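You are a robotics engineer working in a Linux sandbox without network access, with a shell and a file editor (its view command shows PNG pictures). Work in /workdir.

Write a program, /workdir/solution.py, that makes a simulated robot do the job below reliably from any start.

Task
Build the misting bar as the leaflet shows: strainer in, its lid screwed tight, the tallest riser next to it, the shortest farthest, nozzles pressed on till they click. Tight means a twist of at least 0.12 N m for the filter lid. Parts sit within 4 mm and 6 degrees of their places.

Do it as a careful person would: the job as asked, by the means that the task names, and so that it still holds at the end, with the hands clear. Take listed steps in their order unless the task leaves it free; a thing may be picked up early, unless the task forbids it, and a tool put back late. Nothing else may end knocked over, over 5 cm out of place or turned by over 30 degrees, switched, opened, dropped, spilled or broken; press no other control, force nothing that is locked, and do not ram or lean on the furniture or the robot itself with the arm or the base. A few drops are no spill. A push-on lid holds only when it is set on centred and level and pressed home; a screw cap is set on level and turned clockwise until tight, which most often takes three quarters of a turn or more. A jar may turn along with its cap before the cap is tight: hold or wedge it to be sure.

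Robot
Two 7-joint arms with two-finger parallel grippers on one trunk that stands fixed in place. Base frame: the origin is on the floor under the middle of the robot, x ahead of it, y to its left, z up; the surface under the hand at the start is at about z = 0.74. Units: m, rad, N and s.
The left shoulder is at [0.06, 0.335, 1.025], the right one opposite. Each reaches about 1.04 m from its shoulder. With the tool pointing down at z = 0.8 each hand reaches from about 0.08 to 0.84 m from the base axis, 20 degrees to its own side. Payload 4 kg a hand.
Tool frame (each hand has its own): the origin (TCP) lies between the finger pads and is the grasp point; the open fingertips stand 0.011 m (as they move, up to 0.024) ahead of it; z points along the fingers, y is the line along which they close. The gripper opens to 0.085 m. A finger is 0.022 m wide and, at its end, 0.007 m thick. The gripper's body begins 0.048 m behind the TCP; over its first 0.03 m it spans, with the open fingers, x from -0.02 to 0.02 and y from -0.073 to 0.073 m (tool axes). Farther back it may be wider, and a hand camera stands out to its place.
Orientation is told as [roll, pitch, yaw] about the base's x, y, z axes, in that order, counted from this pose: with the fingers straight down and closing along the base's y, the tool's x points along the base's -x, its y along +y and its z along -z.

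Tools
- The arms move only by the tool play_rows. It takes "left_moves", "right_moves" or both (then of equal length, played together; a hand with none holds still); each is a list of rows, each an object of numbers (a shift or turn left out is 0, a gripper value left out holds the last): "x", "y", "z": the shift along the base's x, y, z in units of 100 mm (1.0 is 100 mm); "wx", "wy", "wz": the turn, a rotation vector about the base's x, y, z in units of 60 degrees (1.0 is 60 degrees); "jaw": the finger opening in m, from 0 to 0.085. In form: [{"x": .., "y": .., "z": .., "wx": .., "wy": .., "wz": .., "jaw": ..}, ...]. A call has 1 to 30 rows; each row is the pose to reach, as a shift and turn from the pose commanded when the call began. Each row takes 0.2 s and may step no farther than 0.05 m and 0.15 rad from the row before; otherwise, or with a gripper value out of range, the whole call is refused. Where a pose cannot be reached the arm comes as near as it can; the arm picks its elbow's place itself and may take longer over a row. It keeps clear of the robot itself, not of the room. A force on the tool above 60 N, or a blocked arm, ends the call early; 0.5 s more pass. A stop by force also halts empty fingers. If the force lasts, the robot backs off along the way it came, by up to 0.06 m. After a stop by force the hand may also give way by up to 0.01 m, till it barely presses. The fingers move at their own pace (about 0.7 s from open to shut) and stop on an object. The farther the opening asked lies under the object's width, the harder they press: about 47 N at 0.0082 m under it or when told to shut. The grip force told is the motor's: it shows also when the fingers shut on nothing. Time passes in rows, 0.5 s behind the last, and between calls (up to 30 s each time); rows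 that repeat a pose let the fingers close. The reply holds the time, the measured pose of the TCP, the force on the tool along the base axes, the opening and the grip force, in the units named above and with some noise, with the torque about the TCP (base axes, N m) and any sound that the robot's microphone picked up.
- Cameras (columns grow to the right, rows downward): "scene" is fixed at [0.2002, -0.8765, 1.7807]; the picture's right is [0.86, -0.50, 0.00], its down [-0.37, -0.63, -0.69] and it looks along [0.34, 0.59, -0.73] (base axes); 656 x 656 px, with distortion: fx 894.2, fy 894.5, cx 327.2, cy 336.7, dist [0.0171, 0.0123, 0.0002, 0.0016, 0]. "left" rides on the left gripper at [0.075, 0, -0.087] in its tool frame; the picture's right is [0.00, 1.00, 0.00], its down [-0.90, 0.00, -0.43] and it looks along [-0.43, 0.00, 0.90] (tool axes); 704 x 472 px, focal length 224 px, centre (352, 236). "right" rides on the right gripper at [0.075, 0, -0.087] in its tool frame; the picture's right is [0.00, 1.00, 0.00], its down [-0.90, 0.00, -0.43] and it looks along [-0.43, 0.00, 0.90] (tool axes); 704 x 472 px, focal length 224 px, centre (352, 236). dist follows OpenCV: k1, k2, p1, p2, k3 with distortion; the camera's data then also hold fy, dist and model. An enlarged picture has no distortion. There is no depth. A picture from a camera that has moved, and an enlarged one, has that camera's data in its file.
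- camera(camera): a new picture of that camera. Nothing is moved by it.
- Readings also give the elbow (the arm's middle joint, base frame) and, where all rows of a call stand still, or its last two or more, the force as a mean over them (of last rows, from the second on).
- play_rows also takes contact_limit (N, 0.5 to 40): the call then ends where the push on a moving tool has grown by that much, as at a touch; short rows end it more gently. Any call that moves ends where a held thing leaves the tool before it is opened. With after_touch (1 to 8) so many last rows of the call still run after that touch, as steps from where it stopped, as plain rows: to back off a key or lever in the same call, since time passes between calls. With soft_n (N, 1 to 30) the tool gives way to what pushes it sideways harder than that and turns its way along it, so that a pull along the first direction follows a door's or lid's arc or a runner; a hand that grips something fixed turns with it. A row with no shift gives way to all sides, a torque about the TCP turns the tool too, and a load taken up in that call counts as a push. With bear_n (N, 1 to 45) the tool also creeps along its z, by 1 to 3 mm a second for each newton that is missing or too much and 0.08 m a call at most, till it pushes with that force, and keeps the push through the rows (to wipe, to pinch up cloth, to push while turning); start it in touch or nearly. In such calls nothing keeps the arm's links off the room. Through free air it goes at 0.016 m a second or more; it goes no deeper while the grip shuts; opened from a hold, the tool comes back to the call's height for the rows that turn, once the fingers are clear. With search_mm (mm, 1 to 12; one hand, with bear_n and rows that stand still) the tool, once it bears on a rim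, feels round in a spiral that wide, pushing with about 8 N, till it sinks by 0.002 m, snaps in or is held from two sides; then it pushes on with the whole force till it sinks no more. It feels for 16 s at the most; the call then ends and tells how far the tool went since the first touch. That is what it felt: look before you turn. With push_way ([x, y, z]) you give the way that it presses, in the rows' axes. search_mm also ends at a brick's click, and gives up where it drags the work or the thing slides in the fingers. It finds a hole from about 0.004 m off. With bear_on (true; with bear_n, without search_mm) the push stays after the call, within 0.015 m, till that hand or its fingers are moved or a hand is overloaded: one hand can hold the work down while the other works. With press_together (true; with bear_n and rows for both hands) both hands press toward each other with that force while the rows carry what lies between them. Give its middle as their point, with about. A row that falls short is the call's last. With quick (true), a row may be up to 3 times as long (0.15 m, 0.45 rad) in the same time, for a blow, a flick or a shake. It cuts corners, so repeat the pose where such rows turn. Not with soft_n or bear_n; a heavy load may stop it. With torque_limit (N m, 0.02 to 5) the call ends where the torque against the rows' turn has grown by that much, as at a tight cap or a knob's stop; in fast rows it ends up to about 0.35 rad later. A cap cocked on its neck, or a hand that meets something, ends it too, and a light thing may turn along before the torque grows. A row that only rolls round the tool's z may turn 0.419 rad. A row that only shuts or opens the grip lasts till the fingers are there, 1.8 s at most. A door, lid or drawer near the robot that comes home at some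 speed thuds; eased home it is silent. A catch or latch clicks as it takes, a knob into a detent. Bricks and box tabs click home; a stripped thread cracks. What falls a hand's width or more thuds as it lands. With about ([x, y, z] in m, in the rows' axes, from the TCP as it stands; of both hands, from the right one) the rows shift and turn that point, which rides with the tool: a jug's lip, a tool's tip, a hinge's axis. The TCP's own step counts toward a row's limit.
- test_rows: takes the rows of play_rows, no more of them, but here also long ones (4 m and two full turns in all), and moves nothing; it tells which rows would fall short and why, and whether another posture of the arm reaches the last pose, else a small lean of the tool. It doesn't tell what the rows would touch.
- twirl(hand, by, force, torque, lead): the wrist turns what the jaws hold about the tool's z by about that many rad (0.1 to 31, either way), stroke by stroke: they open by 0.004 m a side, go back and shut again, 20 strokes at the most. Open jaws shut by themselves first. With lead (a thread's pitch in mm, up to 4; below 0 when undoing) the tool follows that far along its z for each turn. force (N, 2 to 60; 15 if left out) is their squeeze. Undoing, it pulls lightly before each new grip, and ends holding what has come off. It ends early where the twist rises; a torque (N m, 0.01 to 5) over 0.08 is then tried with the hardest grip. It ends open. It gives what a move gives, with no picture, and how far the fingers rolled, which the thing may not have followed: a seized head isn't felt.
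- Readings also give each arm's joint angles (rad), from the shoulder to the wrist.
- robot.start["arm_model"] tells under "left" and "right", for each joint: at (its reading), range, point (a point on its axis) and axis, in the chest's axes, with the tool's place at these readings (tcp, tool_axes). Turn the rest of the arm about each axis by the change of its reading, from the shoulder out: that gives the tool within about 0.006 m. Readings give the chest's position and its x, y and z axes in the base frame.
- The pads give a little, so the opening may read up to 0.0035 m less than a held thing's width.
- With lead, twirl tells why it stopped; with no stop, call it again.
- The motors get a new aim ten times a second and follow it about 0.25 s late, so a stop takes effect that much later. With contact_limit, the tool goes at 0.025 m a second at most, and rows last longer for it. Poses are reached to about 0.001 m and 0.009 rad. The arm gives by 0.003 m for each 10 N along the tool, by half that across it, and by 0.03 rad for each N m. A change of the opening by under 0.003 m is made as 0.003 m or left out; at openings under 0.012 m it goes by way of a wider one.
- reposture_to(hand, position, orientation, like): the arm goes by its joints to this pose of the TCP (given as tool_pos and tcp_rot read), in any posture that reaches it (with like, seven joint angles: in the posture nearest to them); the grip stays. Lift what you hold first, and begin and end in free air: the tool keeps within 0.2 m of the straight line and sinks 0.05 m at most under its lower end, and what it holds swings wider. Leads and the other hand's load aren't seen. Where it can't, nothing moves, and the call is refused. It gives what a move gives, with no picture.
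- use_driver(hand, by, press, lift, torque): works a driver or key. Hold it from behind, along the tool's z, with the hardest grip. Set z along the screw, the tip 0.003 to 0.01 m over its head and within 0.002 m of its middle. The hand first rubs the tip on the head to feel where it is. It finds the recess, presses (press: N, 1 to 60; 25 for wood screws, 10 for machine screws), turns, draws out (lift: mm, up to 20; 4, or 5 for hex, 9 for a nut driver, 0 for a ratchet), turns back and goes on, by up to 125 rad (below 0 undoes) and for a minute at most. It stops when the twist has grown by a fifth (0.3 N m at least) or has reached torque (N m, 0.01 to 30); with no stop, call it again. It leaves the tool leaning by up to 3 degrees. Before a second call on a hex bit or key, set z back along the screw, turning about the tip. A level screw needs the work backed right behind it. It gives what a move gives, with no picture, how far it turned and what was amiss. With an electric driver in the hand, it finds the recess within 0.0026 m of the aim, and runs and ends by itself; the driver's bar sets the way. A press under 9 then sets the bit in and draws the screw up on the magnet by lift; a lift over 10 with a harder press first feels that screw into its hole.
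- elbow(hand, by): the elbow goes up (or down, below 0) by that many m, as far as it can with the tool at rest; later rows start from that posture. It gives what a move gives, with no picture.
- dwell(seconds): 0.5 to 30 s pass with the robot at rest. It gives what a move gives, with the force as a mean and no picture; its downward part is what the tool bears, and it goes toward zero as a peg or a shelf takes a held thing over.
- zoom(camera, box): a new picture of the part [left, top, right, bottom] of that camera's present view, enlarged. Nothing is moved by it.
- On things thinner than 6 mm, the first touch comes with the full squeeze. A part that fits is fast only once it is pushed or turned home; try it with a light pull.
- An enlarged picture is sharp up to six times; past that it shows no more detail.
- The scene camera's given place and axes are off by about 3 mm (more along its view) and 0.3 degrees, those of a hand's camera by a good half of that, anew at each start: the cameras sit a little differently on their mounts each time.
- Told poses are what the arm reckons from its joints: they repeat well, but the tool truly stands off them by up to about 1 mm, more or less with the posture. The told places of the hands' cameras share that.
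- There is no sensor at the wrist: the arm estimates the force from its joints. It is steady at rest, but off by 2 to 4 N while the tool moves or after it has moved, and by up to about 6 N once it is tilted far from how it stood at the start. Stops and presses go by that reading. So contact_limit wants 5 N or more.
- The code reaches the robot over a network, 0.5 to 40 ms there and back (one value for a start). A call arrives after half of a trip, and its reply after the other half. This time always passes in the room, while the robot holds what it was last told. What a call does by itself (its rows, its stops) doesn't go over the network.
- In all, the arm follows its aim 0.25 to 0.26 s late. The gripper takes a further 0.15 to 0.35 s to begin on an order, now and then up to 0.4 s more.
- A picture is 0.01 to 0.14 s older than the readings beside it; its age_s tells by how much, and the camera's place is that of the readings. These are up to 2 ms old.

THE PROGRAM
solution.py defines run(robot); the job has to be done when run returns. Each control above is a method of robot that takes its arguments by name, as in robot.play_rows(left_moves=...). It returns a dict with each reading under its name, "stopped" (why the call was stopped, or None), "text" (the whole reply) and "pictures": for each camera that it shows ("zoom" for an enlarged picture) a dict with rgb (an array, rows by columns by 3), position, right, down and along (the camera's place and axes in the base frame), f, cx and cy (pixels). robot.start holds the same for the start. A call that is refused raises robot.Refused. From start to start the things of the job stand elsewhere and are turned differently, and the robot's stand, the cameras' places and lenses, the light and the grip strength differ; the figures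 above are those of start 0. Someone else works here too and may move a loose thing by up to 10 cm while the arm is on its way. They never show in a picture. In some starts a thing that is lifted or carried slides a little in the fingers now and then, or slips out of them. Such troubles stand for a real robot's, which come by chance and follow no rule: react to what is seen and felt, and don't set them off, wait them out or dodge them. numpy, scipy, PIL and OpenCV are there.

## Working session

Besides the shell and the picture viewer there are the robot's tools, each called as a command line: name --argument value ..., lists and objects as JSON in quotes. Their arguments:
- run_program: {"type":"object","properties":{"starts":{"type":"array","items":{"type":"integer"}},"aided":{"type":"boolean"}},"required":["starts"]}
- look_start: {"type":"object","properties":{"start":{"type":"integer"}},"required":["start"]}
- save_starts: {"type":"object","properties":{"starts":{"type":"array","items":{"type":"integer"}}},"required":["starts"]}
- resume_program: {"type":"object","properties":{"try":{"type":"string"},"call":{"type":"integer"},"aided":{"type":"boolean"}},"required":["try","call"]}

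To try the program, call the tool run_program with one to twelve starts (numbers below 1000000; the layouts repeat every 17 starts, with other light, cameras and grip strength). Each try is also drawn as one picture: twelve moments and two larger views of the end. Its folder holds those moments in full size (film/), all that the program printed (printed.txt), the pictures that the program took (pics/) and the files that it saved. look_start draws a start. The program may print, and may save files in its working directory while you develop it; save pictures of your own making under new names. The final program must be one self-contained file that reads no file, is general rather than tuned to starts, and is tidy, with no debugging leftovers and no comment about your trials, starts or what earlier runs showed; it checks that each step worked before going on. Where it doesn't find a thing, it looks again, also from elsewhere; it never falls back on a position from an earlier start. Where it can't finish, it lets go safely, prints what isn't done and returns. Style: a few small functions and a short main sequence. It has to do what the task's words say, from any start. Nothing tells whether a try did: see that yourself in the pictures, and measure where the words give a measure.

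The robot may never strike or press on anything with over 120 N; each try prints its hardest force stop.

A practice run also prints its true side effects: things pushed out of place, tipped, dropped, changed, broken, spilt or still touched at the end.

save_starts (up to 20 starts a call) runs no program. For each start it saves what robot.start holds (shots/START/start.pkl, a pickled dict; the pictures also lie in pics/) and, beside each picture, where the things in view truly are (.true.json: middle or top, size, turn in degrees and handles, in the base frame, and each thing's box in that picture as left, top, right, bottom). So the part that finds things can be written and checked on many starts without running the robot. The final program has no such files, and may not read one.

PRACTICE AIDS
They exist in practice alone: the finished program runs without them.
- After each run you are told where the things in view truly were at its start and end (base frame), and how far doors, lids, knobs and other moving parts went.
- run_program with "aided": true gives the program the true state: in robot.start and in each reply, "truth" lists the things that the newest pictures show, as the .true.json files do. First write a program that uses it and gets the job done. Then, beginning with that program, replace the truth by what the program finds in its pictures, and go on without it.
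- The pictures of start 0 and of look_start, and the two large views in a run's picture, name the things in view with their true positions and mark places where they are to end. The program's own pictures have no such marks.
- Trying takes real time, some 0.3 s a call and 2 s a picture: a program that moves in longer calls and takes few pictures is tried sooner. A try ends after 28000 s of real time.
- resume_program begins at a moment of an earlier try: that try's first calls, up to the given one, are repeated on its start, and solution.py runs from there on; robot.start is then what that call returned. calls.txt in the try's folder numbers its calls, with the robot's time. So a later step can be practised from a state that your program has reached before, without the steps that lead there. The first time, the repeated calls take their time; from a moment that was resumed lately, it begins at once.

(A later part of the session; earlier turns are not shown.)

```bash
cd /workdir; ls; wc -l src/*.py dev/hook.py; cat src/a_head.py src/b_vision.py
```

```text
dev
pics
runs
shots
solution.py
src
start0
  203 src/a_head.py
  184 src/b_vision.py
  213 src/c_scene.py
  189 src/d_arm.py
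  156 src/e_plan.py
  364 src/f_job.py
   95 dev/hook.py
 1404 total
"""Builds the misting bar: strainer, filter lid, three risers and three nozzles."""
import heapq
from collections import Counter
from dataclasses import dataclass, replace
from functools import cache, cached_property
from itertools import islice, product, takewhile

import cv2
import numpy as np
from scipy.spatial.transform import Rotation

MM = 1e-3
X, Y, Z = np.eye(3)
TABLE_Z, BOARD_Z, RACK_Z = 0.740, 0.752, 0.780


class Trouble(Exception):
    """A step did not go as planned."""


# ---------------------------------------------------------------- geometry

def unit(v):
    return v / np.maximum(np.linalg.norm(v, axis=-1, keepdims=True), 1e-12)


def turn(rotvec):
    return Rotation.from_rotvec(rotvec).as_matrix()


def angle(a, b):
    return np.arctan2(np.linalg.norm(np.cross(a, b)), a @ b)


def swing(a, b):
    """Rotation vector of the shortest turn that takes direction a to direction b."""
    return unit(np.cross(a, b) + 1e-9 * np.cross(a, [0.6, 0.7, 0.4])) * angle(a, b)


def around(count):
    return np.arange(count) * 2 * np.pi / count


@dataclass(frozen=True, eq=False)
class Pose:
    """A frame: its origin p and its axes, the columns of R."""
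    p: np.ndarray
    R: np.ndarray

    def __matmul__(self, other):
        return Pose(self.place(other.p), self.R @ other.R)

    def __add__(self, shift):
        return Pose(self.p + shift, self.R)

    def place(self, points):
        return self.p + np.asarray(points) @ self.R.T

    def local(self, points):
        return (points - self.p) @ self.R

    def inverse(self):
        return Pose(-self.p @ self.R, self.R.T)


@dataclass(frozen=True, eq=False)
class Solid:
    """A box about a frame's origin, or with two half sizes a cylinder along its z."""
    frame: Pose
    half: tuple

    def distance(self, points):
        local = self.frame.local(points)
        if len(self.half) == 2:
            local = np.stack([np.hypot(local[..., 0], local[..., 1]), local[..., 2]], -1)
        beyond = abs(local) - self.half
        return np.linalg.norm(beyond.clip(0), axis=-1) + beyond.max(-1).clip(None, 0)


def block(frame, low, high):
    return Solid(Pose(frame.place(np.add(low, high) / 2), frame.R), tuple(np.subtract(high, low) / 2))


def clearance(points, solids):
    return min((solid.distance(points).min() for solid in solids), default=np.inf)


@dataclass(frozen=True, eq=False)
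class Shape:
    """A body of revolution: its section as (radius, height over the foot) in mm."""
    name: str
    section: tuple
    crown: float = 1.0      # how much of its top shows when it stands in a socket
    grips: tuple = ()       # heights at which to take it
    jaw: float = 0.0        # the opening asked for to hold it
    bands: tuple = ()       # (colour, from height, to height in mm, weight), the most telling one first

    @cached_property
    def corners(self):
        return np.array(self.section) * MM

    @cached_property
    def radius(self):
        return self.corners[:, 0].max()

    @cached_property
    def length(self):
        return self.corners[:, 1].max()

    @cached_property
    def raster(self):
        """The inside of the section in cells of 0.1 mm, with an empty border."""
        cells = np.zeros((round(self.length * 1e4) + 3, round(self.radius * 1e4) + 3), np.uint8)
        cv2.fillPoly(cells, [np.round(self.corners * 1e4 + [0, 1]).astype(np.int32)], 1)
        return cv2.erode(cells, np.ones((3, 3), np.uint8))

    def contains(self, points):
        row = np.clip(points[..., 2] * 1e4 + 1.5, 0, self.raster.shape[0] - 1)
        col = np.clip(np.hypot(points[..., 0], points[..., 1]) * 1e4 + 0.5, 0, self.raster.shape[1] - 1)
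        return self.raster[row.astype(int), col.astype(int)] > 0


def riser(name, length):
    section = ((0, 0), (7.45, 0), (7.45, 22.6), (7.45, 23.4), (7.45, length - 12), (5, length - 12), (5, length - 2),
               (3.5, length), (0, length))
    return Shape(name, section, crown=0.03, grips=((length - 30) * MM, 0.05))


RISERS = riser("tall riser", 142), riser("medium riser", 112), riser("short riser", 82)
STRAINER = Shape("strainer", ((0, 0), (12.5, 0), (14.4, 2), (14.4, 8), (13.8, 8.2), (13.8, 37.8), (14.4, 38),
                              (14.4, 50), (12.5, 52), (0, 52)), crown=0.012, grips=(0.047,), jaw=0.025,
                 bands=(("red", 38, 52, 1), ("grey", 8.2, 37.8, 0.3), ("red", 0, 8, 1)))
LID = Shape("filter lid", ((0, 20), (21, 20), (21, 0), (25.3, 0), (25.2, 33.6), (0, 33.6)),
            grips=(0.018,), jaw=0.045, bands=(("lid", 0, 34, 1),))
NOZZLE = Shape("nozzle", ((0, 12), (5.3, 12), (5.3, 0), (9.95, 0), (9.95, 17.9), (5.8, 23), (4.1, 23.1), (4.1, 26.9),
                          (0, 28)), grips=(0.009, 0.012), bands=(("blue", 0, 23, 1), ("brass", 23.1, 28, 3)))
BOWL = Shape("bowl", ((15.1, 0), (20.1, 0), (20.1, 38), (15.1, 38)), crown=0.002)
PORT = Shape("port", ((7.7, 0), (11.7, 0), (11.7, 19.5), (11.7, 23.5), (7.7, 23.5)), crown=0.0045)


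@dataclass(frozen=True, eq=False)
class Seat:
    """The place of one part in the finished bar."""
    name: str
    shape: Shape
    host: Shape         # what the part goes into or onto; its foot is at SOCKET_Z
    y: float            # along the manifold, from its middle
    rim: float          # the part starts to go in this high over the host's foot
    depth: float        # and then goes this far
    force: float        # under at most this push
    entered: float = 3.2 * MM       # felt deeper than this, it is in the opening and not on the rim


SOCKET_Z, BOWL_Y, PORT_YS = 0.789, 0.0935, (0.0135, -0.0515, -0.1165)
STRAINER_SEAT = Seat("strainer in the bowl", STRAINER, BOWL, BOWL_Y, BOWL.length, BOWL.length, 0)
LID_SEAT = Seat("lid on the bowl", LID, STRAINER, BOWL_Y, BOWL.length, 0.007, 0)
RISER_SEATS = [Seat(f"{r.name} in its port", r, PORT, y, PORT.length, PORT.length, 12) for r, y in zip(RISERS, PORT_YS)]
NOZZLE_SEATS = [Seat(f"nozzle on the {r.name}", NOZZLE, r, y, r.length, 0.012, 28, 1.8 * MM)
                for r, y in zip(RISERS, PORT_YS)]
SEATS = [STRAINER_SEAT, LID_SEAT, *RISER_SEATS, *NOZZLE_SEATS]


@dataclass(frozen=True, eq=False)
class Part:
    """A shape in its place. The lowest `hidden` metres of it are out of sight."""
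    shape: Shape
    foot: np.ndarray
    axis: np.ndarray
    hidden: float = -1.0
    score: float = 0.0

    def at(self, height):
        return self.foot + height * self.axis

    @property
    def middle(self):
        """The middle of what is in sight."""
        return self.at((max(self.hidden, 0) + self.shape.length) / 2)

    @cached_property
    def frame(self):
        return Pose(self.foot, turn(swing(Z, self.axis)))

    @cached_property
    def solid(self):
        return Solid(self.frame + self.axis * self.shape.length / 2, (self.shape.radius, self.shape.length / 2))

    def moved(self, pose):
        return replace(self, foot=pose.place(self.foot), axis=pose.R @ self.axis)

    def shifted(self, shift):
        return replace(self, foot=self.foot + shift)

    def turned(self, rotation, pivot):
        return self.moved(Pose(pivot - rotation @ pivot, rotation))

    def surface(self, low=0.0, high=1.0):
        """Points round the corners of its section, between two heights."""
        corners = self.shape.corners[abs(2 * self.shape.corners[:, 1] - low - high) < high - low + 1e-5]
        r, z, a = np.broadcast_arrays(*corners.T[..., None], around(20))
        return self.frame.place(np.stack([r * np.cos(a), r * np.sin(a), z], -1).reshape(-1, 3))


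# ---------------------------------------------------------------- pictures

def ramp(value, low, high):
    return np.clip((value - low) / (high - low), 0, 1)


class Picture:
    def __init__(self, data, held=None):
        self.held = held
        self.rgb = data["rgb"].astype(np.float32)
        self.eye = np.array(data["position"])
        self.axes = np.array([data["right"], data["down"], data["along"]])
        self.f, self.centre = data["f"], np.array([data["cx"], data["cy"]])

    def project(self, points):
        local = (points - self.eye) @ self.axes.T
        return self.centre + self.f * local[..., :2] / np.maximum(local[..., 2:], MM)

    def pixel(self, point):
        """The width in metres that a pixel covers at this point."""
        return max((point - self.eye) @ self.axes[2], MM) / self.f

    def shows(self, points):
        """Which of the points lie within the picture and not behind a part in the hand."""
        where = self.project(points)
        inside = ((where > 3) & (where < np.array(self.rgb.shape[1::-1]) - 3)).all(-1)
        if self.held is None:
            return inside
        rays = points[:, None] + (self.eye - points[:, None]) * np.linspace(0, 1, 60)[:, None]
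        return inside & (self.held.solid.distance(rays).min(1) > 1.5 * MM)

    def sample(self, image, points):
        """The image's values at a 2-d array of points, NaN outside it."""
        where = (self.project(points) - 0.5).astype(np.float32)
        return cv2.remap(image, where, None, cv2.INTER_LINEAR, borderValue=(np.nan,) * 4)

    @cached_property
    def tone(self):
        return cv2.GaussianBlur(self.rgb, (0, 0), 1.0)

    @cached_property
    def colours(self):
        """For each colour that matters, how much every pixel looks like it, from 0 to 1."""
        total = self.rgb.sum(-1) + 10
        r, g, b = np.moveaxis(self.rgb, -1, 0) / total
        green, warm, light = 2 * g - r - b, r - b, total / 775
        plain = ramp(green, 0.11, 0.06)
        thin_and_cool = cv2.morphologyEx(cv2.blur(-warm - green, (3, 3)), cv2.MORPH_TOPHAT, np.ones((17, 17)))
        return {"board": 1 - plain, "lid": ramp(green, 0.18, 0.25), "red": ramp(green, -0.05, -0.11),
                "blue": ramp(warm, -0.09, -0.16), "brass": ramp(warm, 0.18, 0.3), "light": light * plain,
                "grey": ramp(abs(green), 0.1, 0.05) * ramp(abs(warm), 0.14, 0.06), "rod": ramp(thin_and_cool, 0.03, 0.09)}


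def outline(part, picture):
    """Points on the edges of a part that the picture can show, and the ways across these edges."""
    frame, corners = part.frame, part.shape.corners
    view = frame.local(picture.eye)
    rows = [(r, z, a, 0, 0, 1) for r, z in corners if r > 0 for a in around(int(16 + 2 * r / MM))]
    for (r1, z1), (r2, z2) in zip(corners, corners[1:]):
        if z2 - z1 < MM:
            continue
        slope = (r2 - r1) / (z2 - z1)
        cosine = (r1 + slope * (view[2] - z1)) / (np.hypot(*view[:2]) + 1e-9)
        if abs(cosine) < 1:
            rows += [(r1 + slope * (z - z1), z, np.arctan2(view[1], view[0]) + side * np.arccos(cosine), slope, 1, 0)
                     for z in np.arange(z1 + 0.6 * MM, z2, 1.5 * MM) for side in (-1, 1)]
    r, z, a, outward, upward, sideways = np.array(rows).T
    cos, sin = np.cos(a), np.sin(a)
    points = np.c_[r * cos, r * sin, z]
    tangents = np.c_[outward * cos - sideways * sin, outward * sin + sideways * cos, upward]
    sight = unit(view - points)
    rays = points[:, None] + sight[:, None] * np.geomspace(0.3 * MM, 0.15, 40)[:, None]
    shown = (z > part.hidden) & ~part.shape.contains(rays).any(1)
    points, across = frame.place(points), unit(np.cross(tangents, sight)) @ frame.R.T
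    shown &= picture.shows(points)
    return points[shown], across[shown]


def edge_offsets(picture, points, across, reach):
    """How far from each point the picture has its edge, and how clear that edge is."""
    offsets, step = np.linspace(-reach, reach, 21, retstep=True)
    tones = picture.sample(picture.tone, points[:, None] + across[:, None] * offsets[:, None])
    slope = np.nan_to_num(np.linalg.norm(tones[:, 2:] - tones[:, :-2], axis=-1))
    before, here, after = slope[:, :-2], slope[:, 1:-1], slope[:, 2:]
    peaks = here * ((here > before) & (here >= after)) * np.exp(-2 * (offsets[2:-2] / reach) ** 2)
    best = np.arange(len(points)), peaks.argmax(1)
    fine = 0.5 * (before - after)[best] / np.minimum((before - 2 * here + after)[best], -1e-6)
    span = min(2 * step / picture.pixel(points.mean(0)), 2.5)
    contrast = here[best] / span / np.sqrt(np.nan_to_num(tones[:, 10]).mean(-1) + 10)
    return offsets[2:-2][best[1]] + step * fine.clip(-1, 1), (peaks[best] > 0) * ramp(contrast, 0.1, 0.6)


def fit(guess, pictures, loose, rounds=12, reach=None):
    """Moves a part till its outline lies on the pictures' edges, and scores the match from 0 to 1.

    `loose` tells how far off the guess may be: in x, y, z and in the lean of its axis.
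    """
    part, drift, reach = guess, np.zeros(6), reach or max(0.25 * guess.shape.radius, 3.5 * MM)
    stiffness = np.diag(1 / np.array([*loose, loose[3], loose[3]]) ** 2)
    for stage in np.minimum(np.linspace(0, 1.3, rounds), 1):
        normal, right, matches = stiffness.copy(), -stiffness @ drift, []
        for picture in pictures:
            pixel = picture.pixel(part.middle)
            width = reach ** (1 - stage) * (4 * pixel) ** stage
            points, across = outline(part, picture)
            if len(points) < 8:
                continue
            offset, clear = edge_offsets(picture, points, across, width)
            levers = np.c_[across, np.cross(points - part.middle, across)]
            weighted = levers.T * clear / (1 + (4 * offset / width) ** 2) * 3 / width ** 2
            normal += weighted @ levers
            right += weighted @ offset
            matches.extend(clear * np.exp(-(offset / max(1.5 * pixel, 0.3 * MM)) ** 2))
        step = np.linalg.solve(normal, right)
        drift += step
        part = part.turned(turn(step[3:]), part.middle).shifted(step[:3])
    return replace(part, score=sum(matches) / (len(matches) + 10))


def slide_to_colours(guesses, picture, reach=20):
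    """Shifts each guess across the picture to where its colours match best, and scores that."""
    shape = guesses[0].shape
    cell = shape.radius / 20 / picture.pixel(guesses[0].middle)
    corners = np.vstack([picture.project(g.surface()) for g in guesses])
    origin, size = corners.min(0), (np.ptp(corners, axis=0) / cell).astype(int) + 2
    grid = np.float32(origin + cell * np.mgrid[-reach:size[0] + reach, -reach:size[1] + reach].T - 0.5)
    seen = [weight * (cv2.remap(picture.colours[colour], grid, None, cv2.INTER_LINEAR, borderValue=0.35) - 0.4)
            for colour, _, _, weight in shape.bands]
    for guess in guesses:
        canvas, level = np.full(size[::-1], -1, np.int16), guess.frame.local(picture.eye)[2] / MM
        for k in np.argsort([-abs((low + high) / 2 - level) for _, low, high, _ in shape.bands]):
            points = (picture.project(guess.surface(*np.array(shape.bands[k][1:3]) * MM)) - origin) / cell
            cv2.fillConvexPoly(canvas, cv2.convexHull(np.round(points).astype(np.int32)), int(k))
        gain = sum(cv2.matchTemplate(view, np.float32(canvas == k), cv2.TM_CCORR) for k, view in enumerate(seen))
        _, best, _, at = cv2.minMaxLoc(gain)
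        shift = (np.array(at) - reach) * cell * picture.pixel(guess.middle) @ picture.axes[:2]
        yield replace(guess.shifted(shift), score=best / 1000)


def locate(guesses, pictures, loose, trust=0.05, reach=None):
    """The best fit that can be made from the guesses. The first is the likeliest and has a head start, `trust`."""
    if guesses[0].shape.bands:
        rough, apart = list(slide_to_colours(guesses, pictures[-1])), 3 * MM
    else:
        rough, apart = [fit(guess, pictures, loose, 4, reach) for guess in guesses], MM
    chosen, least = rough[:1], max(part.score for part in rough) - 0.15
    for part in sorted(rough, key=lambda p: -p.score):
        if part.score > least and all(angle(part.axis, other.axis) > 0.3 or
                                      np.linalg.norm(part.middle - other.middle) > apart for other in chosen):
            chosen.append(part)
    fits = [fit(part, pictures, loose, reach=reach) for part in chosen[:7]]
    return max(fits, key=lambda part: part.score + trust * (part is fits[0]))


CELL = 2 * MM
GRID = np.stack(np.meshgrid(np.arange(0.2, 1.0, CELL), np.arange(-0.75, 0.75, CELL), indexing="ij"), -1)


def match(pictures, colour, z, inside, outside, yaws=(0,), where=True, apart=0.02):
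    """Yields (score, pose), best first, where on the level z a pattern has the colour and its surround has not.

    Both are lists of rectangles: x, y, half width in x, half width in y.
    """
    points = np.dstack([GRID, np.full(GRID.shape[:2], z)])
    view = np.fmax.reduce([p.sample(p.colours[colour], points) for p in pictures])
    where, view = where & np.isfinite(view), np.nan_to_num(view)
    cells = int(max(np.hypot(abs(x) + u, abs(y) + v) for x, y, u, v in outside) / CELL)
    offsets = np.moveaxis(np.mgrid[-cells:cells + 1, -cells:cells + 1], 0, -1) * CELL
    best, best_yaw = np.full(view.shape, -np.inf), np.zeros(view.shape)
    for yaw in yaws:
        local = offsets @ turn(yaw * Z)[:2, :2]
        inner, outer = (np.max([ramp((box[2:] - abs(local - box[:2])).min(-1), -CELL / 2, CELL / 2)
                                for box in boxes], 0) for boxes in (inside, outside))
        outer *= 1 - inner
        score = cv2.filter2D(view, -1, inner / inner.sum() - outer / outer.sum())
        best_yaw[score > best] = yaw
        best = np.maximum(best, score)
    best[~where] = -np.inf
    while True:
        cell = np.unravel_index(best.argmax(), best.shape)
        yield best[cell], Pose(points[cell], turn(best_yaw[cell] * Z))
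        best[np.linalg.norm(GRID - GRID[cell], axis=-1) < apart] = -np.inf
```

```bash
cd /workdir; cat src/c_scene.py
```

```text
# ---------------------------------------------------------------- the bench

FOUND, SURE = 0.45, 0.62                    # the score a fit needs; SURE where no colour backs it up
UPRIGHT = (0.02, 0.02, 2 * MM, 0.005)       # how loosely a guess is held, see fit
STANDING = (0.02, 0.02, 5 * MM, 0.003)
RESTING = (0.02, 0.02, 5 * MM, 0.3)
FREE = (0.02, 0.02, 0.02, 0.2)
AXES = [turn(a * Z) @ turn(tilt * Y) @ Z for tilt in np.linspace(0, np.pi, 9)
        for a in around(max(1, round(24 * np.sin(tilt))))]
YAWS = np.radians(np.arange(-20, 21))


def yaw_of(pose):
    return np.arctan2(pose.R[1, 0], pose.R[0, 0])


def grid_in(frame):
    """The cells of GRID as x and y in a level frame."""
    return np.moveaxis((GRID - frame.p[:2]) @ frame.R[:2, :2], -1, 0)


def nudged(part):
    return [part.shifted(4 * MM * (i * X + j * Y)) for i, j in product((0, -1, 1), repeat=2)]


def swayed(part):
    """Guesses for a part that stands loosely in a hole and may lean in it."""
    ways = [4 * MM * (i * X + j * Y) for i, j in product(range(-4, 5), repeat=2) if 2 < i * i + j * j < 20]
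    feet = [part.foot + 2 * MM * unit(way) for way in ways]
    return [replace(part, foot=foot, axis=unit(part.middle + way - foot)) for way, foot in zip(ways, feet)]


def likeliest(parts):
    return max(parts, key=lambda part: part.score)


def socketed(shape, foot):
    return Part(shape, foot, Z, hidden=shape.length - shape.crown)


class Bench:
    """What is known about the things on the table."""

    def __init__(self, pictures):
        score, self.board = next(match(pictures, "board", BOARD_Z, [(0, 0, 0.128, 0.328)], [(0, 0, 0.15, 0.35)], YAWS))
        if score < 0.4:
            raise Trouble("the board is not in sight")
        x, y = grid_in(self.board)
        self.on_board = (abs(x) < 0.1) & (abs(y) < 0.3)
        _, self.rack = max((next(match([picture], "light", RACK_Z, [(0, 0, 0.095, 0.02)], [(0, 0, 0.103, 0.028)],
                                       [yaw_of(self.board)], self.on_board)) for picture in pictures),
                           key=lambda found: found[0])
        _, self.leaflet = next(match(pictures, "light", TABLE_Z, [(0.005, 0, 0.005, 0.21)], [(0, 0, 0.01, 0.225)],
                                     YAWS, (abs(x - 0.2) < 0.07) & (abs(y) < 0.25)))
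        x, y = grid_in(self.leaflet)
        self.on_table = ((x < 0.005) | (abs(y) > 0.21 + x)) & (GRID[..., 0] > 0.3) & (abs(GRID[..., 1]) < 0.65)
        self.manifold = self.board
        self.find_manifold(pictures)
        self.manifold = max((self.manifold, self.manifold @ Pose(0 * Z, turn(np.pi * Z))), key=lambda way: sum(
            np.nansum(p.sample(p.colours["brass"], way.place(np.linspace([[0, 0.125, 0.02]], [[0, 0.15, 0.02]]))))
            for p in pictures))
        self.stands = [self.rack.place([x, 0, -0.024]) for x in (-0.06, 0, 0.06)]       # where risers may stand
        self.loose, self.built, self.failed_grasps = [], {}, []

    def find_manifold(self, pictures):
        """Finds the two bright strips of the manifold's plate."""
        strips, surround = ([(side * x, 0, u, v) for side in (-1, 1)]
                            for x, u, v in ((0.035, 0.01, 0.1515), (0.045, 0.02, 0.165)))
        score, plate = next(match(pictures, "light", BOARD_Z + 2 * MM, strips, surround,
                                  yaw_of(self.manifold) + 1.5 * YAWS, self.on_board))
        if score > 0.35:
            self.manifold = plate

    def socket(self, y):
        return self.manifold.place([0, y, SOCKET_Z - self.manifold.p[2]])

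    def host(self, seat):
        return socketed(seat.host, self.socket(seat.y))

    def seated(self, seat):
        return Part(seat.shape, self.socket(seat.y) + (seat.rim - self.built.get(seat, seat.depth)) * Z, Z)

    def solids(self, without=()):
        """Everything that a hand can run into."""
        leaning = self.leaflet @ Pose(0 * Z, turn(0.45 * Y))
        fixed = [block(self.board, (-0.7, -1.5, -0.2), (0.7, 1.5, TABLE_Z - BOARD_Z)),
                 block(self.board, (-0.129, -0.329, -0.1), (0.129, 0.329, 0)),
                 block(self.rack, (-0.095, -0.02, -0.1), (0.095, 0.02, 0)),
                 block(leaning, (0, -0.213, -0.05), (0.2, 0.213, 0.3)),
                 block(self.manifold, (-0.045, -0.152, -0.1), (0.045, 0.152, 0.001)),
                 block(self.manifold, (-0.018, -0.152, -0.1), (0.018, 0.152, 0.038)),
                 Solid(Pose(self.socket(BOWL_Y), self.manifold.R), (0.025, 0.023))]
        parts = [socketed(BOWL, self.socket(BOWL_Y))] + [socketed(PORT, self.socket(y)) for y in PORT_YS]
        parts += [self.seated(seat) for seat in self.built] + self.loose
        return fixed + [part.solid for part in parts if part not in without]

    def floor(self, points):
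        """The height of what loose parts lie on at these points."""
        return np.where((abs(self.board.local(points)[..., :2]) < [0.126, 0.326]).all(-1), BOARD_Z, TABLE_Z)

    def settle(self, part, eye):
        """Puts a part level and on the floor, where that is within the doubt of one look."""
        flat = np.ptp(self.floor(part.surface())) == 0
        for axis in (Z, unit(part.axis * [1, 1, 0])):
            if angle(part.axis, axis) < (0.25 if flat else 0.08):
                part = part.turned(turn(swing(part.axis, axis)), part.middle)
        sight, points = part.middle - eye, part.surface()
        gap = (points[:, 2] - self.floor(points)).min()
        return part.shifted(sight * gap / -sight[2]) if gap < 0.035 * -sight[2] else part

    def resting(self, shape, eye, spot, axis):
        """A guess: the part rests on the floor with this axis, its telling colour in line with the spot."""
        part, sight = Part(shape, spot - np.mean(shape.bands[0][1:3]) * MM * axis, axis), spot - eye
        for _ in range(2):
            part = part.shifted(sight * (part.surface()[:, 2].min() - self.floor(part.middle)) / -sight[2])
        return part

    def look_at(self, arm, shape, spot, earlier=None):
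        """Works out how a coloured part lies whose telling colour shows at the spot.

        Seen end on, its lean is hard to tell: it is taken to stand, or to lie as it did, unless that clearly fails.
        """
        guesses = [self.resting(shape, arm.eye, spot, axis) for axis in AXES]
        pictures, likely = [arm.zoom(guesses)], earlier or guesses[0]
        expected = locate([likely], pictures, STANDING if likely.axis[2] > 0.7 else RESTING)
        other = locate(guesses, pictures, RESTING)
        doubt = 0.22 if earlier and expected.score > FOUND else 0.1
        return self.settle(other if other.score > expected.score + doubt else expected, arm.eye)

    def look_again(self, arm, part):
        """Finds a loose part anew, near where it was."""
        if part.shape.bands:
            return self.look_at(arm, part.shape, part.at(np.mean(part.shape.bands[0][1:3]) * MM), part)
        found = locate(nudged(part), [arm.zoom([part])], UPRIGHT if part.hidden > 0 else RESTING)
        return found if part.hidden > 0 else self.settle(found, arm.eye)

    def sits(self, arm, seat, host):
        """Whether the part is to be seen in its seat on this host."""
        home = replace(self.seated(seat), foot=host.at(seat.rim - self.built[seat]))
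        if seat.host in (BOWL, PORT):
            home = socketed(seat.shape, home.foot)
        picture = arm.zoom([home])
        part = likeliest(fit(guess, [picture], (0.02, 0.02, 2 * MM, 0.03)) for guess in nudged(home))
        inside = (part.surface(part.hidden) + part.middle) / 2
        coloured = all(np.nanmean(picture.sample(picture.colours[band[0]], inside[None])) > 0.3
                       for band in seat.shape.bands[:1])
        return coloured and part.score > FOUND and np.linalg.norm(part.middle - home.middle) < 9 * MM

    def spots(self, picture, matches, known):
        """The first few matches, but not those that a known part accounts for."""
        for _, spot in takewhile(lambda found: found[0] > 0.25, islice(matches, 8)):
            if clearance(np.linspace(spot.p, picture.eye, 200), [part.solid for part in known]) > 4 * MM:
                yield spot

    def find_coloured(self, arm, picture, shape):
        size = 0.9 * shape.radius
        matches = match([picture], shape.bands[0][0], 0.77, [(0, 0, size, size)], [(0, 0, 2 * size, 2 * size)],
                        where=self.on_table, apart=2 * size)
        for spot in self.spots(picture, matches, [self.seated(seat) for seat in self.built if seat.shape is shape]):
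            yield self.look_at(arm, shape, spot.p)

    def find_standing(self, arm, shapes, foot):
        guesses = [socketed(shape, foot) for shape in shapes]
        picture = arm.zoom(guesses)
        for spread in nudged, swayed:
            part = likeliest(locate(spread(guess), [picture], UPRIGHT) for guess in guesses)
            if part.score > SURE:
                return [part]
        return []

    def find_fallen(self, arm, picture, shape):
        half = shape.length / 2
        matches = match([picture], "rod", 0.754, [(0, 0, half, 0.007)], [(0, 0, half + 0.01, 0.016)],
                        around(72)[:36], self.on_table, apart=0.04)
        others = [part for part in [*self.loose, *map(self.seated, self.built)] if part.shape in RISERS]
        for spot in self.spots(picture, matches, others):
            sight = spot.p - picture.eye
            middle = spot.p + sight * (spot.p[2] - self.floor(spot.p) - shape.radius) / -sight[2]
            guesses = [Part(shape, middle + (slide - half) * axis, axis)
                       for slide in (0, 0.005, -0.005, 0.01, -0.01) for axis in (spot.R[:, 0], -spot.R[:, 0])]
            part = locate(guesses, [arm.zoom(guesses)], RESTING, trust=0)
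            if part.score > SURE + 0.05:
                yield self.settle(part, picture.eye)

    def survey(self, arm, wanted):
        """Finds the manifold and the loose parts in the arm's present view. `wanted` lists the shapes to expect.

        Standing risers are told apart only from close by; those far off are left as they are known.
        """
        def close(point):
            return np.linalg.norm((point - arm.eye)[:2]) < 0.25

        picture, risers = arm.look(), [shape for shape in RISERS if shape in wanted]
        self.find_manifold([picture])
        self.loose = [part for part in self.loose if part.hidden > 0 and not close(part.foot)]
        self.note((part for foot in self.stands if risers and close(foot)
                   for part in self.find_standing(arm, risers, foot)), wanted)
        for shape in dict.fromkeys(wanted):
            if shape.bands:
                self.note(self.find_coloured(arm, picture, shape), wanted)
            elif shape is wanted[0] and not self.having(shape):
                self.note(self.find_fallen(arm, picture, shape), wanted)

    def note(self, parts, wanted):
        for part in sorted(parts, key=lambda p: -p.score):
            if (part.score > FOUND and len(self.having(part.shape)) < wanted.count(part.shape)
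                    and clearance(part.middle, [other.solid for other in self.loose]) > 0):
                self.loose.append(part)

    def having(self, shape):
        return [part for part in self.loose if part.shape is shape]
```

```bash
cd /workdir; cat src/d_arm.py src/e_plan.py
```

```text
# ---------------------------------------------------------------- the arms

DOWNWARD = np.diag([-1.0, 1.0, -1.0])           # the tool's axes at roll, pitch and yaw 0
OVERVIEW = turn(-0.26 * Y) @ turn(np.pi * Z) @ DOWNWARD     # the camera looks straight down
EASY_JOINTS = [0.3, 0.3, 0.3, 1.55, 0, 1.07, 0]
WRIST, REACH = 0.31, 0.733      # from the TCP to the wrist, and at most from there to the shoulder


def fingertip(gap):
    """How far ahead of the TCP the fingertips stand at this opening."""
    return np.sqrt(0.057 ** 2 - (gap / 2 - 0.0055) ** 2) - 0.0327


@cache
def hand_points(gap_mm):
    """Points on the hand, its camera and the wrist, in the tool frame."""
    h, t = gap_mm / 2, fingertip(gap_mm * MM) / MM
    boxes = [((-11, h, t - 37), (11, h + 7, t), 4), ((-7.5, h + 7, t - 40), (7.5, h + 13, t - 6), 5),
             ((-13.5, h, t - 55), (13.5, h + 30, t - 40), 8), ((-18, h, t - 72), (18, min(h + 42, 73), t - 55), 10),
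             ((-20, 0, -95), (20, 73, -48), 11), ((-62, 0, -122), (-35, 15, -80), 11),
             ((60, 0, -115), (100, 16, -80), 11), ((38, 0, -162), (80, 47, -136), 14),
             ((-38, 0, -340), (38, 38, -95), 14)]
    points = np.array([point for low, high, step in boxes
                       for point in product(*(np.linspace(a, b, int((b - a) / step) + 2) for a, b in zip(low, high)))
                       if point[0] in (low[0], high[0]) or point[1] == high[1] or point[2] in (low[2], high[2])])
    return np.vstack([points, points * [1, -1, 1]]) * MM


def glide(start, end, step=0.04, far_way=False):
    """Poses along a straight line, no farther apart than rows may be, the wrist rolling the near or the far way."""
    lean = swing(start.R[:, 2], end.R[:, 2])
    roll = Rotation.from_matrix((turn(lean) @ start.R).T @ end.R).as_rotvec()[2]
    roll -= far_way * np.copysign(2 * np.pi, roll)
    count = int(max(np.linalg.norm(end.p - start.p) / step, np.hypot(np.linalg.norm(lean), roll) / 0.12)) + 1
    return [Pose(start.p + u * (end.p - start.p), turn(u * lean) @ start.R @ turn(u * roll * Z))
            for u in np.arange(1, count + 1) / count]


def backed(pose, distance):
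    return pose + -distance * pose.R[:, 2]


def near(a, b, distance, rotation):
    return np.linalg.norm(a.p - b.p) < distance and Rotation.from_matrix(a.R.T @ b.R).magnitude() < rotation


def leans(pose):
    return pose.R[2, 2] > -0.8


class Arm:
    def __init__(self, robot, side, readings):
        self.robot, self.side, self.readings = robot, side, readings
        self.sign = 1 if side == "left" else -1
        self.shoulder = np.array([0.06, 0.335 * self.sign, 1.025])
        self.held = None        # the part in the hand, in the tool frame
        self.aim = None         # the commanded pose, while something keeps the tool from reaching it
        self.range_factor = 1   # the held part's distance from the camera as felt, over that as seen
        self.unloaded = 0       # the upward force that is read with nothing touched
        self.clicked = False
        picture = self.look()
        self.mount = self.pose.inverse() @ Pose(picture.eye, picture.axes.T)
        self.focal, self.size = picture.f, np.array(picture.rgb.shape[1::-1])

    def reading(self, name):
        return np.array(self.readings[f"{self.side}_{name}"])

    @property
    def pose(self):
        return Pose(self.reading("tool_pos"), Rotation.from_euler("xyz", self.reading("tcp_rot")).as_matrix() @ DOWNWARD)

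    @property
    def eye(self):
        return self.pose.place(self.mount.p)

    @property
    def load(self):
        """The part in the hand, in the base frame."""
        return self.held and self.held.moved(self.pose)

    def look(self):
        return Picture(self.robot.camera(camera=self.side)["pictures"][self.side])

    def zoom(self, parts, past_load=False):
        """An enlarged picture round these parts."""
        points = np.vstack([part.surface(part.hidden) for part in parts])
        local = (self.pose @ self.mount).local(points)
        depth = local[:, 2:].clip(0.02)
        where, margin = self.focal * local[:, :2] / depth + self.size / 2, self.focal * 0.012 / depth.mean()
        low, high = (where.min(0) - margin).clip(0, self.size), (where.max(0) + margin).clip(0, self.size)
        half = np.maximum((high - low) / 2, 40)
        middle = ((low + high) / 2).clip(half, self.size - half)
        box = np.round([*(middle - half), *(middle + half)]).astype(int).tolist()
        return Picture(self.robot.zoom(camera=self.side, box=box)["pictures"]["zoom"], past_load and self.load or None)

    def act(self, control, **arguments):
        """Runs a control that moves the robot, and returns why it stopped, if it did."""
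        try:
            reply = getattr(self.robot, control)(**arguments)
        except self.robot.Refused as refusal:
            raise Trouble(f"{control} was refused: {refusal}") from refusal
        self.readings.update(reply)
        self.clicked |= any(sound in str(reply.get("heard")) for sound in ("snap", "click"))
        return reply["stopped"]

    def rows(self, path):
        """The path as rows. Their turns run on past half a turn."""
        start, rows, last = self.aim or self.pose, [], np.zeros(3)
        for pose in path:
            rotvec = Rotation.from_matrix(pose.R @ start.R.T).as_rotvec()
            last = min(rotvec, rotvec - 2 * np.pi * unit(rotvec), key=lambda r: np.linalg.norm(r - last))
            values = np.r_[(pose.p - start.p) / 0.1, last / (np.pi / 3)].tolist()
            rows.append(dict(zip(("x", "y", "z", "wx", "wy", "wz"), values)))
        return {f"{self.side}_moves": rows}

    def can_follow(self, path):
        samples = [path[i] for i in np.linspace(0, len(path) - 1, min(len(path), 30)).round().astype(int)]
        try:
            return "fall short" not in self.robot.test_rows(**self.rows(samples))["text"]
        except self.robot.Refused:
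            return False

    def play(self, path, touching=False, **options):
        stopped = self.act("play_rows", **self.rows(path), **options)
        self.aim = path[-1]
        if stopped or not touching and (near(self.pose, self.aim, 2 * MM, 0.025) or self.can_follow(path[-1:])):
            self.aim = None
        return stopped

    def follow(self, path):
        path = (glide(self.aim, self.pose) if self.aim else []) + path
        for first in range(0, len(path), 20):
            if stopped := self.play(path[first:first + 20]):
                raise Trouble(f"the {self.side} arm stopped: {stopped}")
        if not near(self.pose, path[-1], 0.01, 0.08):
            raise Trouble(f"the {self.side} arm fell short")

    def move(self, goal, step=0.03):
        self.follow(glide(self.pose, goal, step))

    def feel(self, goal, step):
        """Moves toward the goal till it touches something, and returns how far short it is."""
        path = glide(self.pose, goal, max(step, np.linalg.norm(goal.p - self.pose.p) / 29))
        self.unloaded, self.clicked = self.reading("wrist_force")[2], False
        self.play(path, touching=True, contact_limit=8)
        return np.linalg.norm(goal.p - self.pose.p)

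    def push_down(self, force, farthest):
        """Steps down till something clicks, the push has reached the force, or the tool has gone that far.

        The arm bends under the push, so each step also steers the tool back onto its line.
        """
        line, lowest = self.pose, self.pose.p[2] - farthest
        while not self.clicked and self.reading("wrist_force")[2] - self.unloaded < force and self.pose.p[2] > lowest:
            aim, bend = self.aim or self.pose, Rotation.from_matrix(line.R @ self.pose.R.T).as_rotvec()
            step = Pose(aim.p + (line.p - self.pose.p) * [0.8, 0.8, 0] - 2 * MM * Z, turn(0.8 * bend) @ aim.R)
            if aim.p[2] < lowest - 0.03 or self.play([step], touching=True):
                break

    def ease_off(self):
        if self.aim:
            self.move(self.pose)

    def set_jaw(self, opening):
        self.act("play_rows", **{f"{self.side}_moves": [{"jaw": float(min(opening, 0.085))}]})

    def holds(self):
        """Whether the part that was taken is still between the fingers."""
        return bool(self.held and self.reading("grasp_force") > 5
                    and self.reading("finger_gap") > max(self.held.shape.jaw + MM, 4 * MM))

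    def within_reach(self, pose):
        """The pose, drawn toward the shoulder on its level as far as the arm's length asks."""
        x, y, z = backed(pose, WRIST).p - self.shoulder
        excess = np.hypot(x, y) - np.sqrt(max((REACH - 0.008) ** 2 - z ** 2, 0.01))
        return pose + -max(excess, 0) * unit(np.array([x, y, 0]))

    def strain(self, pose):
        """How awkward a pose is: near the end of the arm's reach, or with the wrist rolled far.

        A hand that leans swings its elbow out, and on the left there is a wall.
        """
        wrist = backed(pose, WRIST).p - self.shoulder
        reach, easy = np.linalg.norm(wrist), (unit(wrist * [1, 1, 0]) + Z) @ pose.R
        if reach > REACH or (self.side == "left" and leans(pose) and wrist[1] > -0.15):
            return np.inf
        return (max(reach - 0.65, 0.42 - reach, 0) / 0.07) ** 2 + (np.arctan2(easy[1], easy[0]) / 2.2) ** 4


# ---------------------------------------------------------------- planning

BITE = 6 * MM       # the fingertips reach this far past the middle of a grip
STANDOFF = 0.06     # the hand waits this far back from a grip
HOVER = 0.035       # and holds a part this high over its seat
SLANTS = {0: 0, 12: 0.1, 25: 0.1, -25: 0.6, 75: 0.2, 83: 0.05, 90: 0, 97: 0.2, 105: 0.8}     # degrees: cost


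@dataclass(frozen=True, eq=False)
class Grasp:
    part: Part
    pose: Pose
    opening: float


def best_first(options, full_cost):
    """Yields the options, given as (least cost, option), by that cost plus the one that is slow to work out."""
    heap = [(cost, False, index, option) for index, (cost, option) in enumerate(options) if cost < np.inf]
    heapq.heapify(heap)
    while heap:
        cost, complete, index, option = heapq.heappop(heap)
        if complete:
            yield cost, option
        elif (more := full_cost(option)) < np.inf:
            heapq.heappush(heap, (cost + more, True, index, option))


def crowding(poses, gap, solids, margin=MM):
    """A cost for how close the hand comes to the solids in these poses; infinite within the margin."""
    points = np.vstack([pose.place(hand_points(round(gap / MM))) for pose in poses])
    gaps = np.array([solid.distance(points).min() for solid in solids])
    return np.inf if gaps.min() < margin else (2 * ramp(gaps, 0.007, 0) ** 2).sum()


def crossing(arm, start, end, far_way):
    """A level path. A hand that leans at one end only does so in place, and travels upright."""
    if leans(start) == leans(end):
        return glide(start, end, 0.02, far_way)
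    place = start if leans(start) else end
    via = arm.within_reach(Pose(place.p, turn(swing(place.R[:, 2], -Z)) @ place.R))
    return glide(start, via, 0.02, far_way and leans(end)) + glide(via, end, 0.02, far_way and leans(start))


def route(arm, goal, solids, then=()):
    """The lowest clear path to the goal, if the arm can follow it and then go on through the further poses."""
    start, points = arm.pose, hand_points(round(arm.reading("finger_gap") / MM))
    if arm.held:
        points = np.vstack([points, arm.held.surface(), np.linspace(arm.held.foot, arm.held.at(arm.held.shape.length))])
    room = min(0.02, clearance(start.place(points), solids) - MM, clearance(goal.place(points), solids) - MM)
    farther = max(start, goal, key=lambda pose: pose.p[0])
    for aside, far_way in product((0, 0.2 * arm.sign)[:1 + (farther.p[0] > 0.7)], (False, True)):
        for level in np.arange(min(start.p[2], goal.p[2]), 1.15, 0.025):
            over_start, over_goal = (arm.within_reach(pose + [0, aside * (pose is farther), max(level - pose.p[2], 0)])
                                     for pose in (start, goal))
            path = glide(start, over_start) + crossing(arm, over_start, over_goal, far_way) + glide(over_goal, goal)
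            if all(clearance(pose.place(points), solids) >= room for pose in path[::-1]):
                if arm.can_follow(path + list(then)):
                    return path
                break
    return None


def first_route(arm, options, waypoints, solids):
    """The first of the ranked options whose waypoints the arm can get to, and the path to the first of these."""
    for _, option in islice(options, 16):
        goal, *then = waypoints(option)
        if path := route(arm, goal, solids, then):
            return option, path
    return None, None


def grip_pose(point, x, z, shape):
    bite = min(BITE, shape.radius - 2.5 * MM)
    return Pose(point + z * (bite - fingertip(2 * shape.radius)), np.c_[x, np.cross(z, x), z])


def side_grip(part, height, slant, roll):
    """A grip across the part. At slant 0 the fingers point down its axis, at 90 its top is on the camera's side."""
    across, slant = part.frame.R @ turn(roll * Z) @ X, np.radians(slant)
    return grip_pose(part.at(height), np.sin(slant) * part.axis + np.cos(slant) * across,
                     np.sin(slant) * across - np.cos(slant) * part.axis, part.shape)


def upright_over(held, foot, heading):
    """The tool pose that holds the part upright with its foot here, the hand heading this way."""
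    level = turn(swing(held.axis, Z))
    side = level[:, 1]
    rotation = turn((heading + np.pi / 2 - np.arctan2(-side[1], -side[0])) * Z) @ level
    return Pose(foot - rotation @ held.foot, rotation)


def rank_seatings(arm, held, seat, bench, solids):
    """The ways to seat a held part, best first: a heading, and the poses of a first look, over the host and in it."""
    options = []
    for heading in around(36):
        over = upright_over(held, bench.host(seat).at(seat.rim) + HOVER * Z, heading)
        for aside in ([-0.08, 0.1, 0], [-0.08, -0.1, 0]) if leans(over) else ([-0.065, 0, 0],):
            poses = [over + turn(heading * Z) @ aside, over, over + (4 * MM - HOVER - seat.depth) * Z]
            options.append((max(map(arm.strain, poses)), (heading, poses)))

    def crowded(option):
        first, over, home = option[1]
        level = [first] + glide(first, over)
        if clearance(np.vstack([pose.place(held.surface()) for pose in level]), solids) < 8 * MM:
            return np.inf
        return crowding(level + [home], 2 * held.shape.radius + 0.01, solids)

    return best_first(options, crowded)


def seating_grips(arm, part, seat, bench):
    """Yields (cost, tool pose) for the grips from which the part can go straight to its seat."""
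    solids = bench.solids(without=[part])
    level = np.arctan2(*(part.frame.R[2, 1::-1] * -1))
    for (rank, height), (slant, cost) in product(enumerate(part.shape.grips), SLANTS.items()):
        poses = [side_grip(part, height, slant, level + roll) for roll in around(60)]
        poses = [pose for pose in poses if pose.R[2, 2] < -0.6]
        if poses:
            placing, _ = next(rank_seatings(arm, part.moved(poses[0].inverse()), seat, bench, solids), (np.inf, None))
            yield from ((cost + 0.3 * rank + placing, pose) for pose in poses)


def shifting_grips(part):
    """Yields (cost, tool pose) for grips that are good enough to put a part down elsewhere, on its side if need be."""
    heading = np.arctan2(part.axis[1], part.axis[0])
    for yaw, pitch, tilt in product(heading + around(24), (0, 0.12, -0.12, 0.75, -0.75), (0, 0.1, -0.1)):
        x, y, z = (turn(yaw * Z) @ turn(pitch * Y) @ turn(tilt * X) @ DOWNWARD).T
        cost = 3 * abs(np.sin(2 * angle(y, part.axis))) + abs(pitch) + 2 * abs(tilt)
        if z @ part.axis < 0.8:
            for aside in (0, 3.5, -3.5, 6.5, -6.5):
                yield cost + (aside / 9) ** 2, grip_pose(part.middle + aside * MM * x, x, z, part.shape)


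def grasp_waypoints(grasp):
    return [backed(grasp.pose, STANDOFF), grasp.pose, grasp.pose + 0.035 * Z]


def plan_grasp(arm, bench, grips, margin):
    """The best of the grips, given as {part: [(cost, tool pose)]}, that the arm can get to, and the path there."""
    options = []
    for part, poses in grips.items():
        surface = part.surface()
        for cost, pose in poses:
            width = 2 * abs(pose.local(surface)[:, 1]).max()
            cost += sum(2 for failed in bench.failed_grasps if near(failed, pose, 0.015, 0.3))
            cost += max(map(arm.strain, grasp_waypoints(Grasp(part, pose, width))))
            options += [(cost + extra, Grasp(part, pose, width + play))
                        for play, extra in ((0.016, 0), (0.01, 0.3), (0.007, 0.8)) if width + play < 0.085]
    others = {part: bench.solids(without=[part]) for part in grips}

    def crowded(grasp):
        approach = [backed(grasp.pose, distance) for distance in (0, 0.02, 0.04)]
        return (crowding(approach, grasp.opening, others[grasp.part], margin)
                + crowding([grasp.pose], 0.085, [grasp.part.solid]))

    return first_route(arm, best_first(options, crowded), grasp_waypoints, bench.solids())
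```

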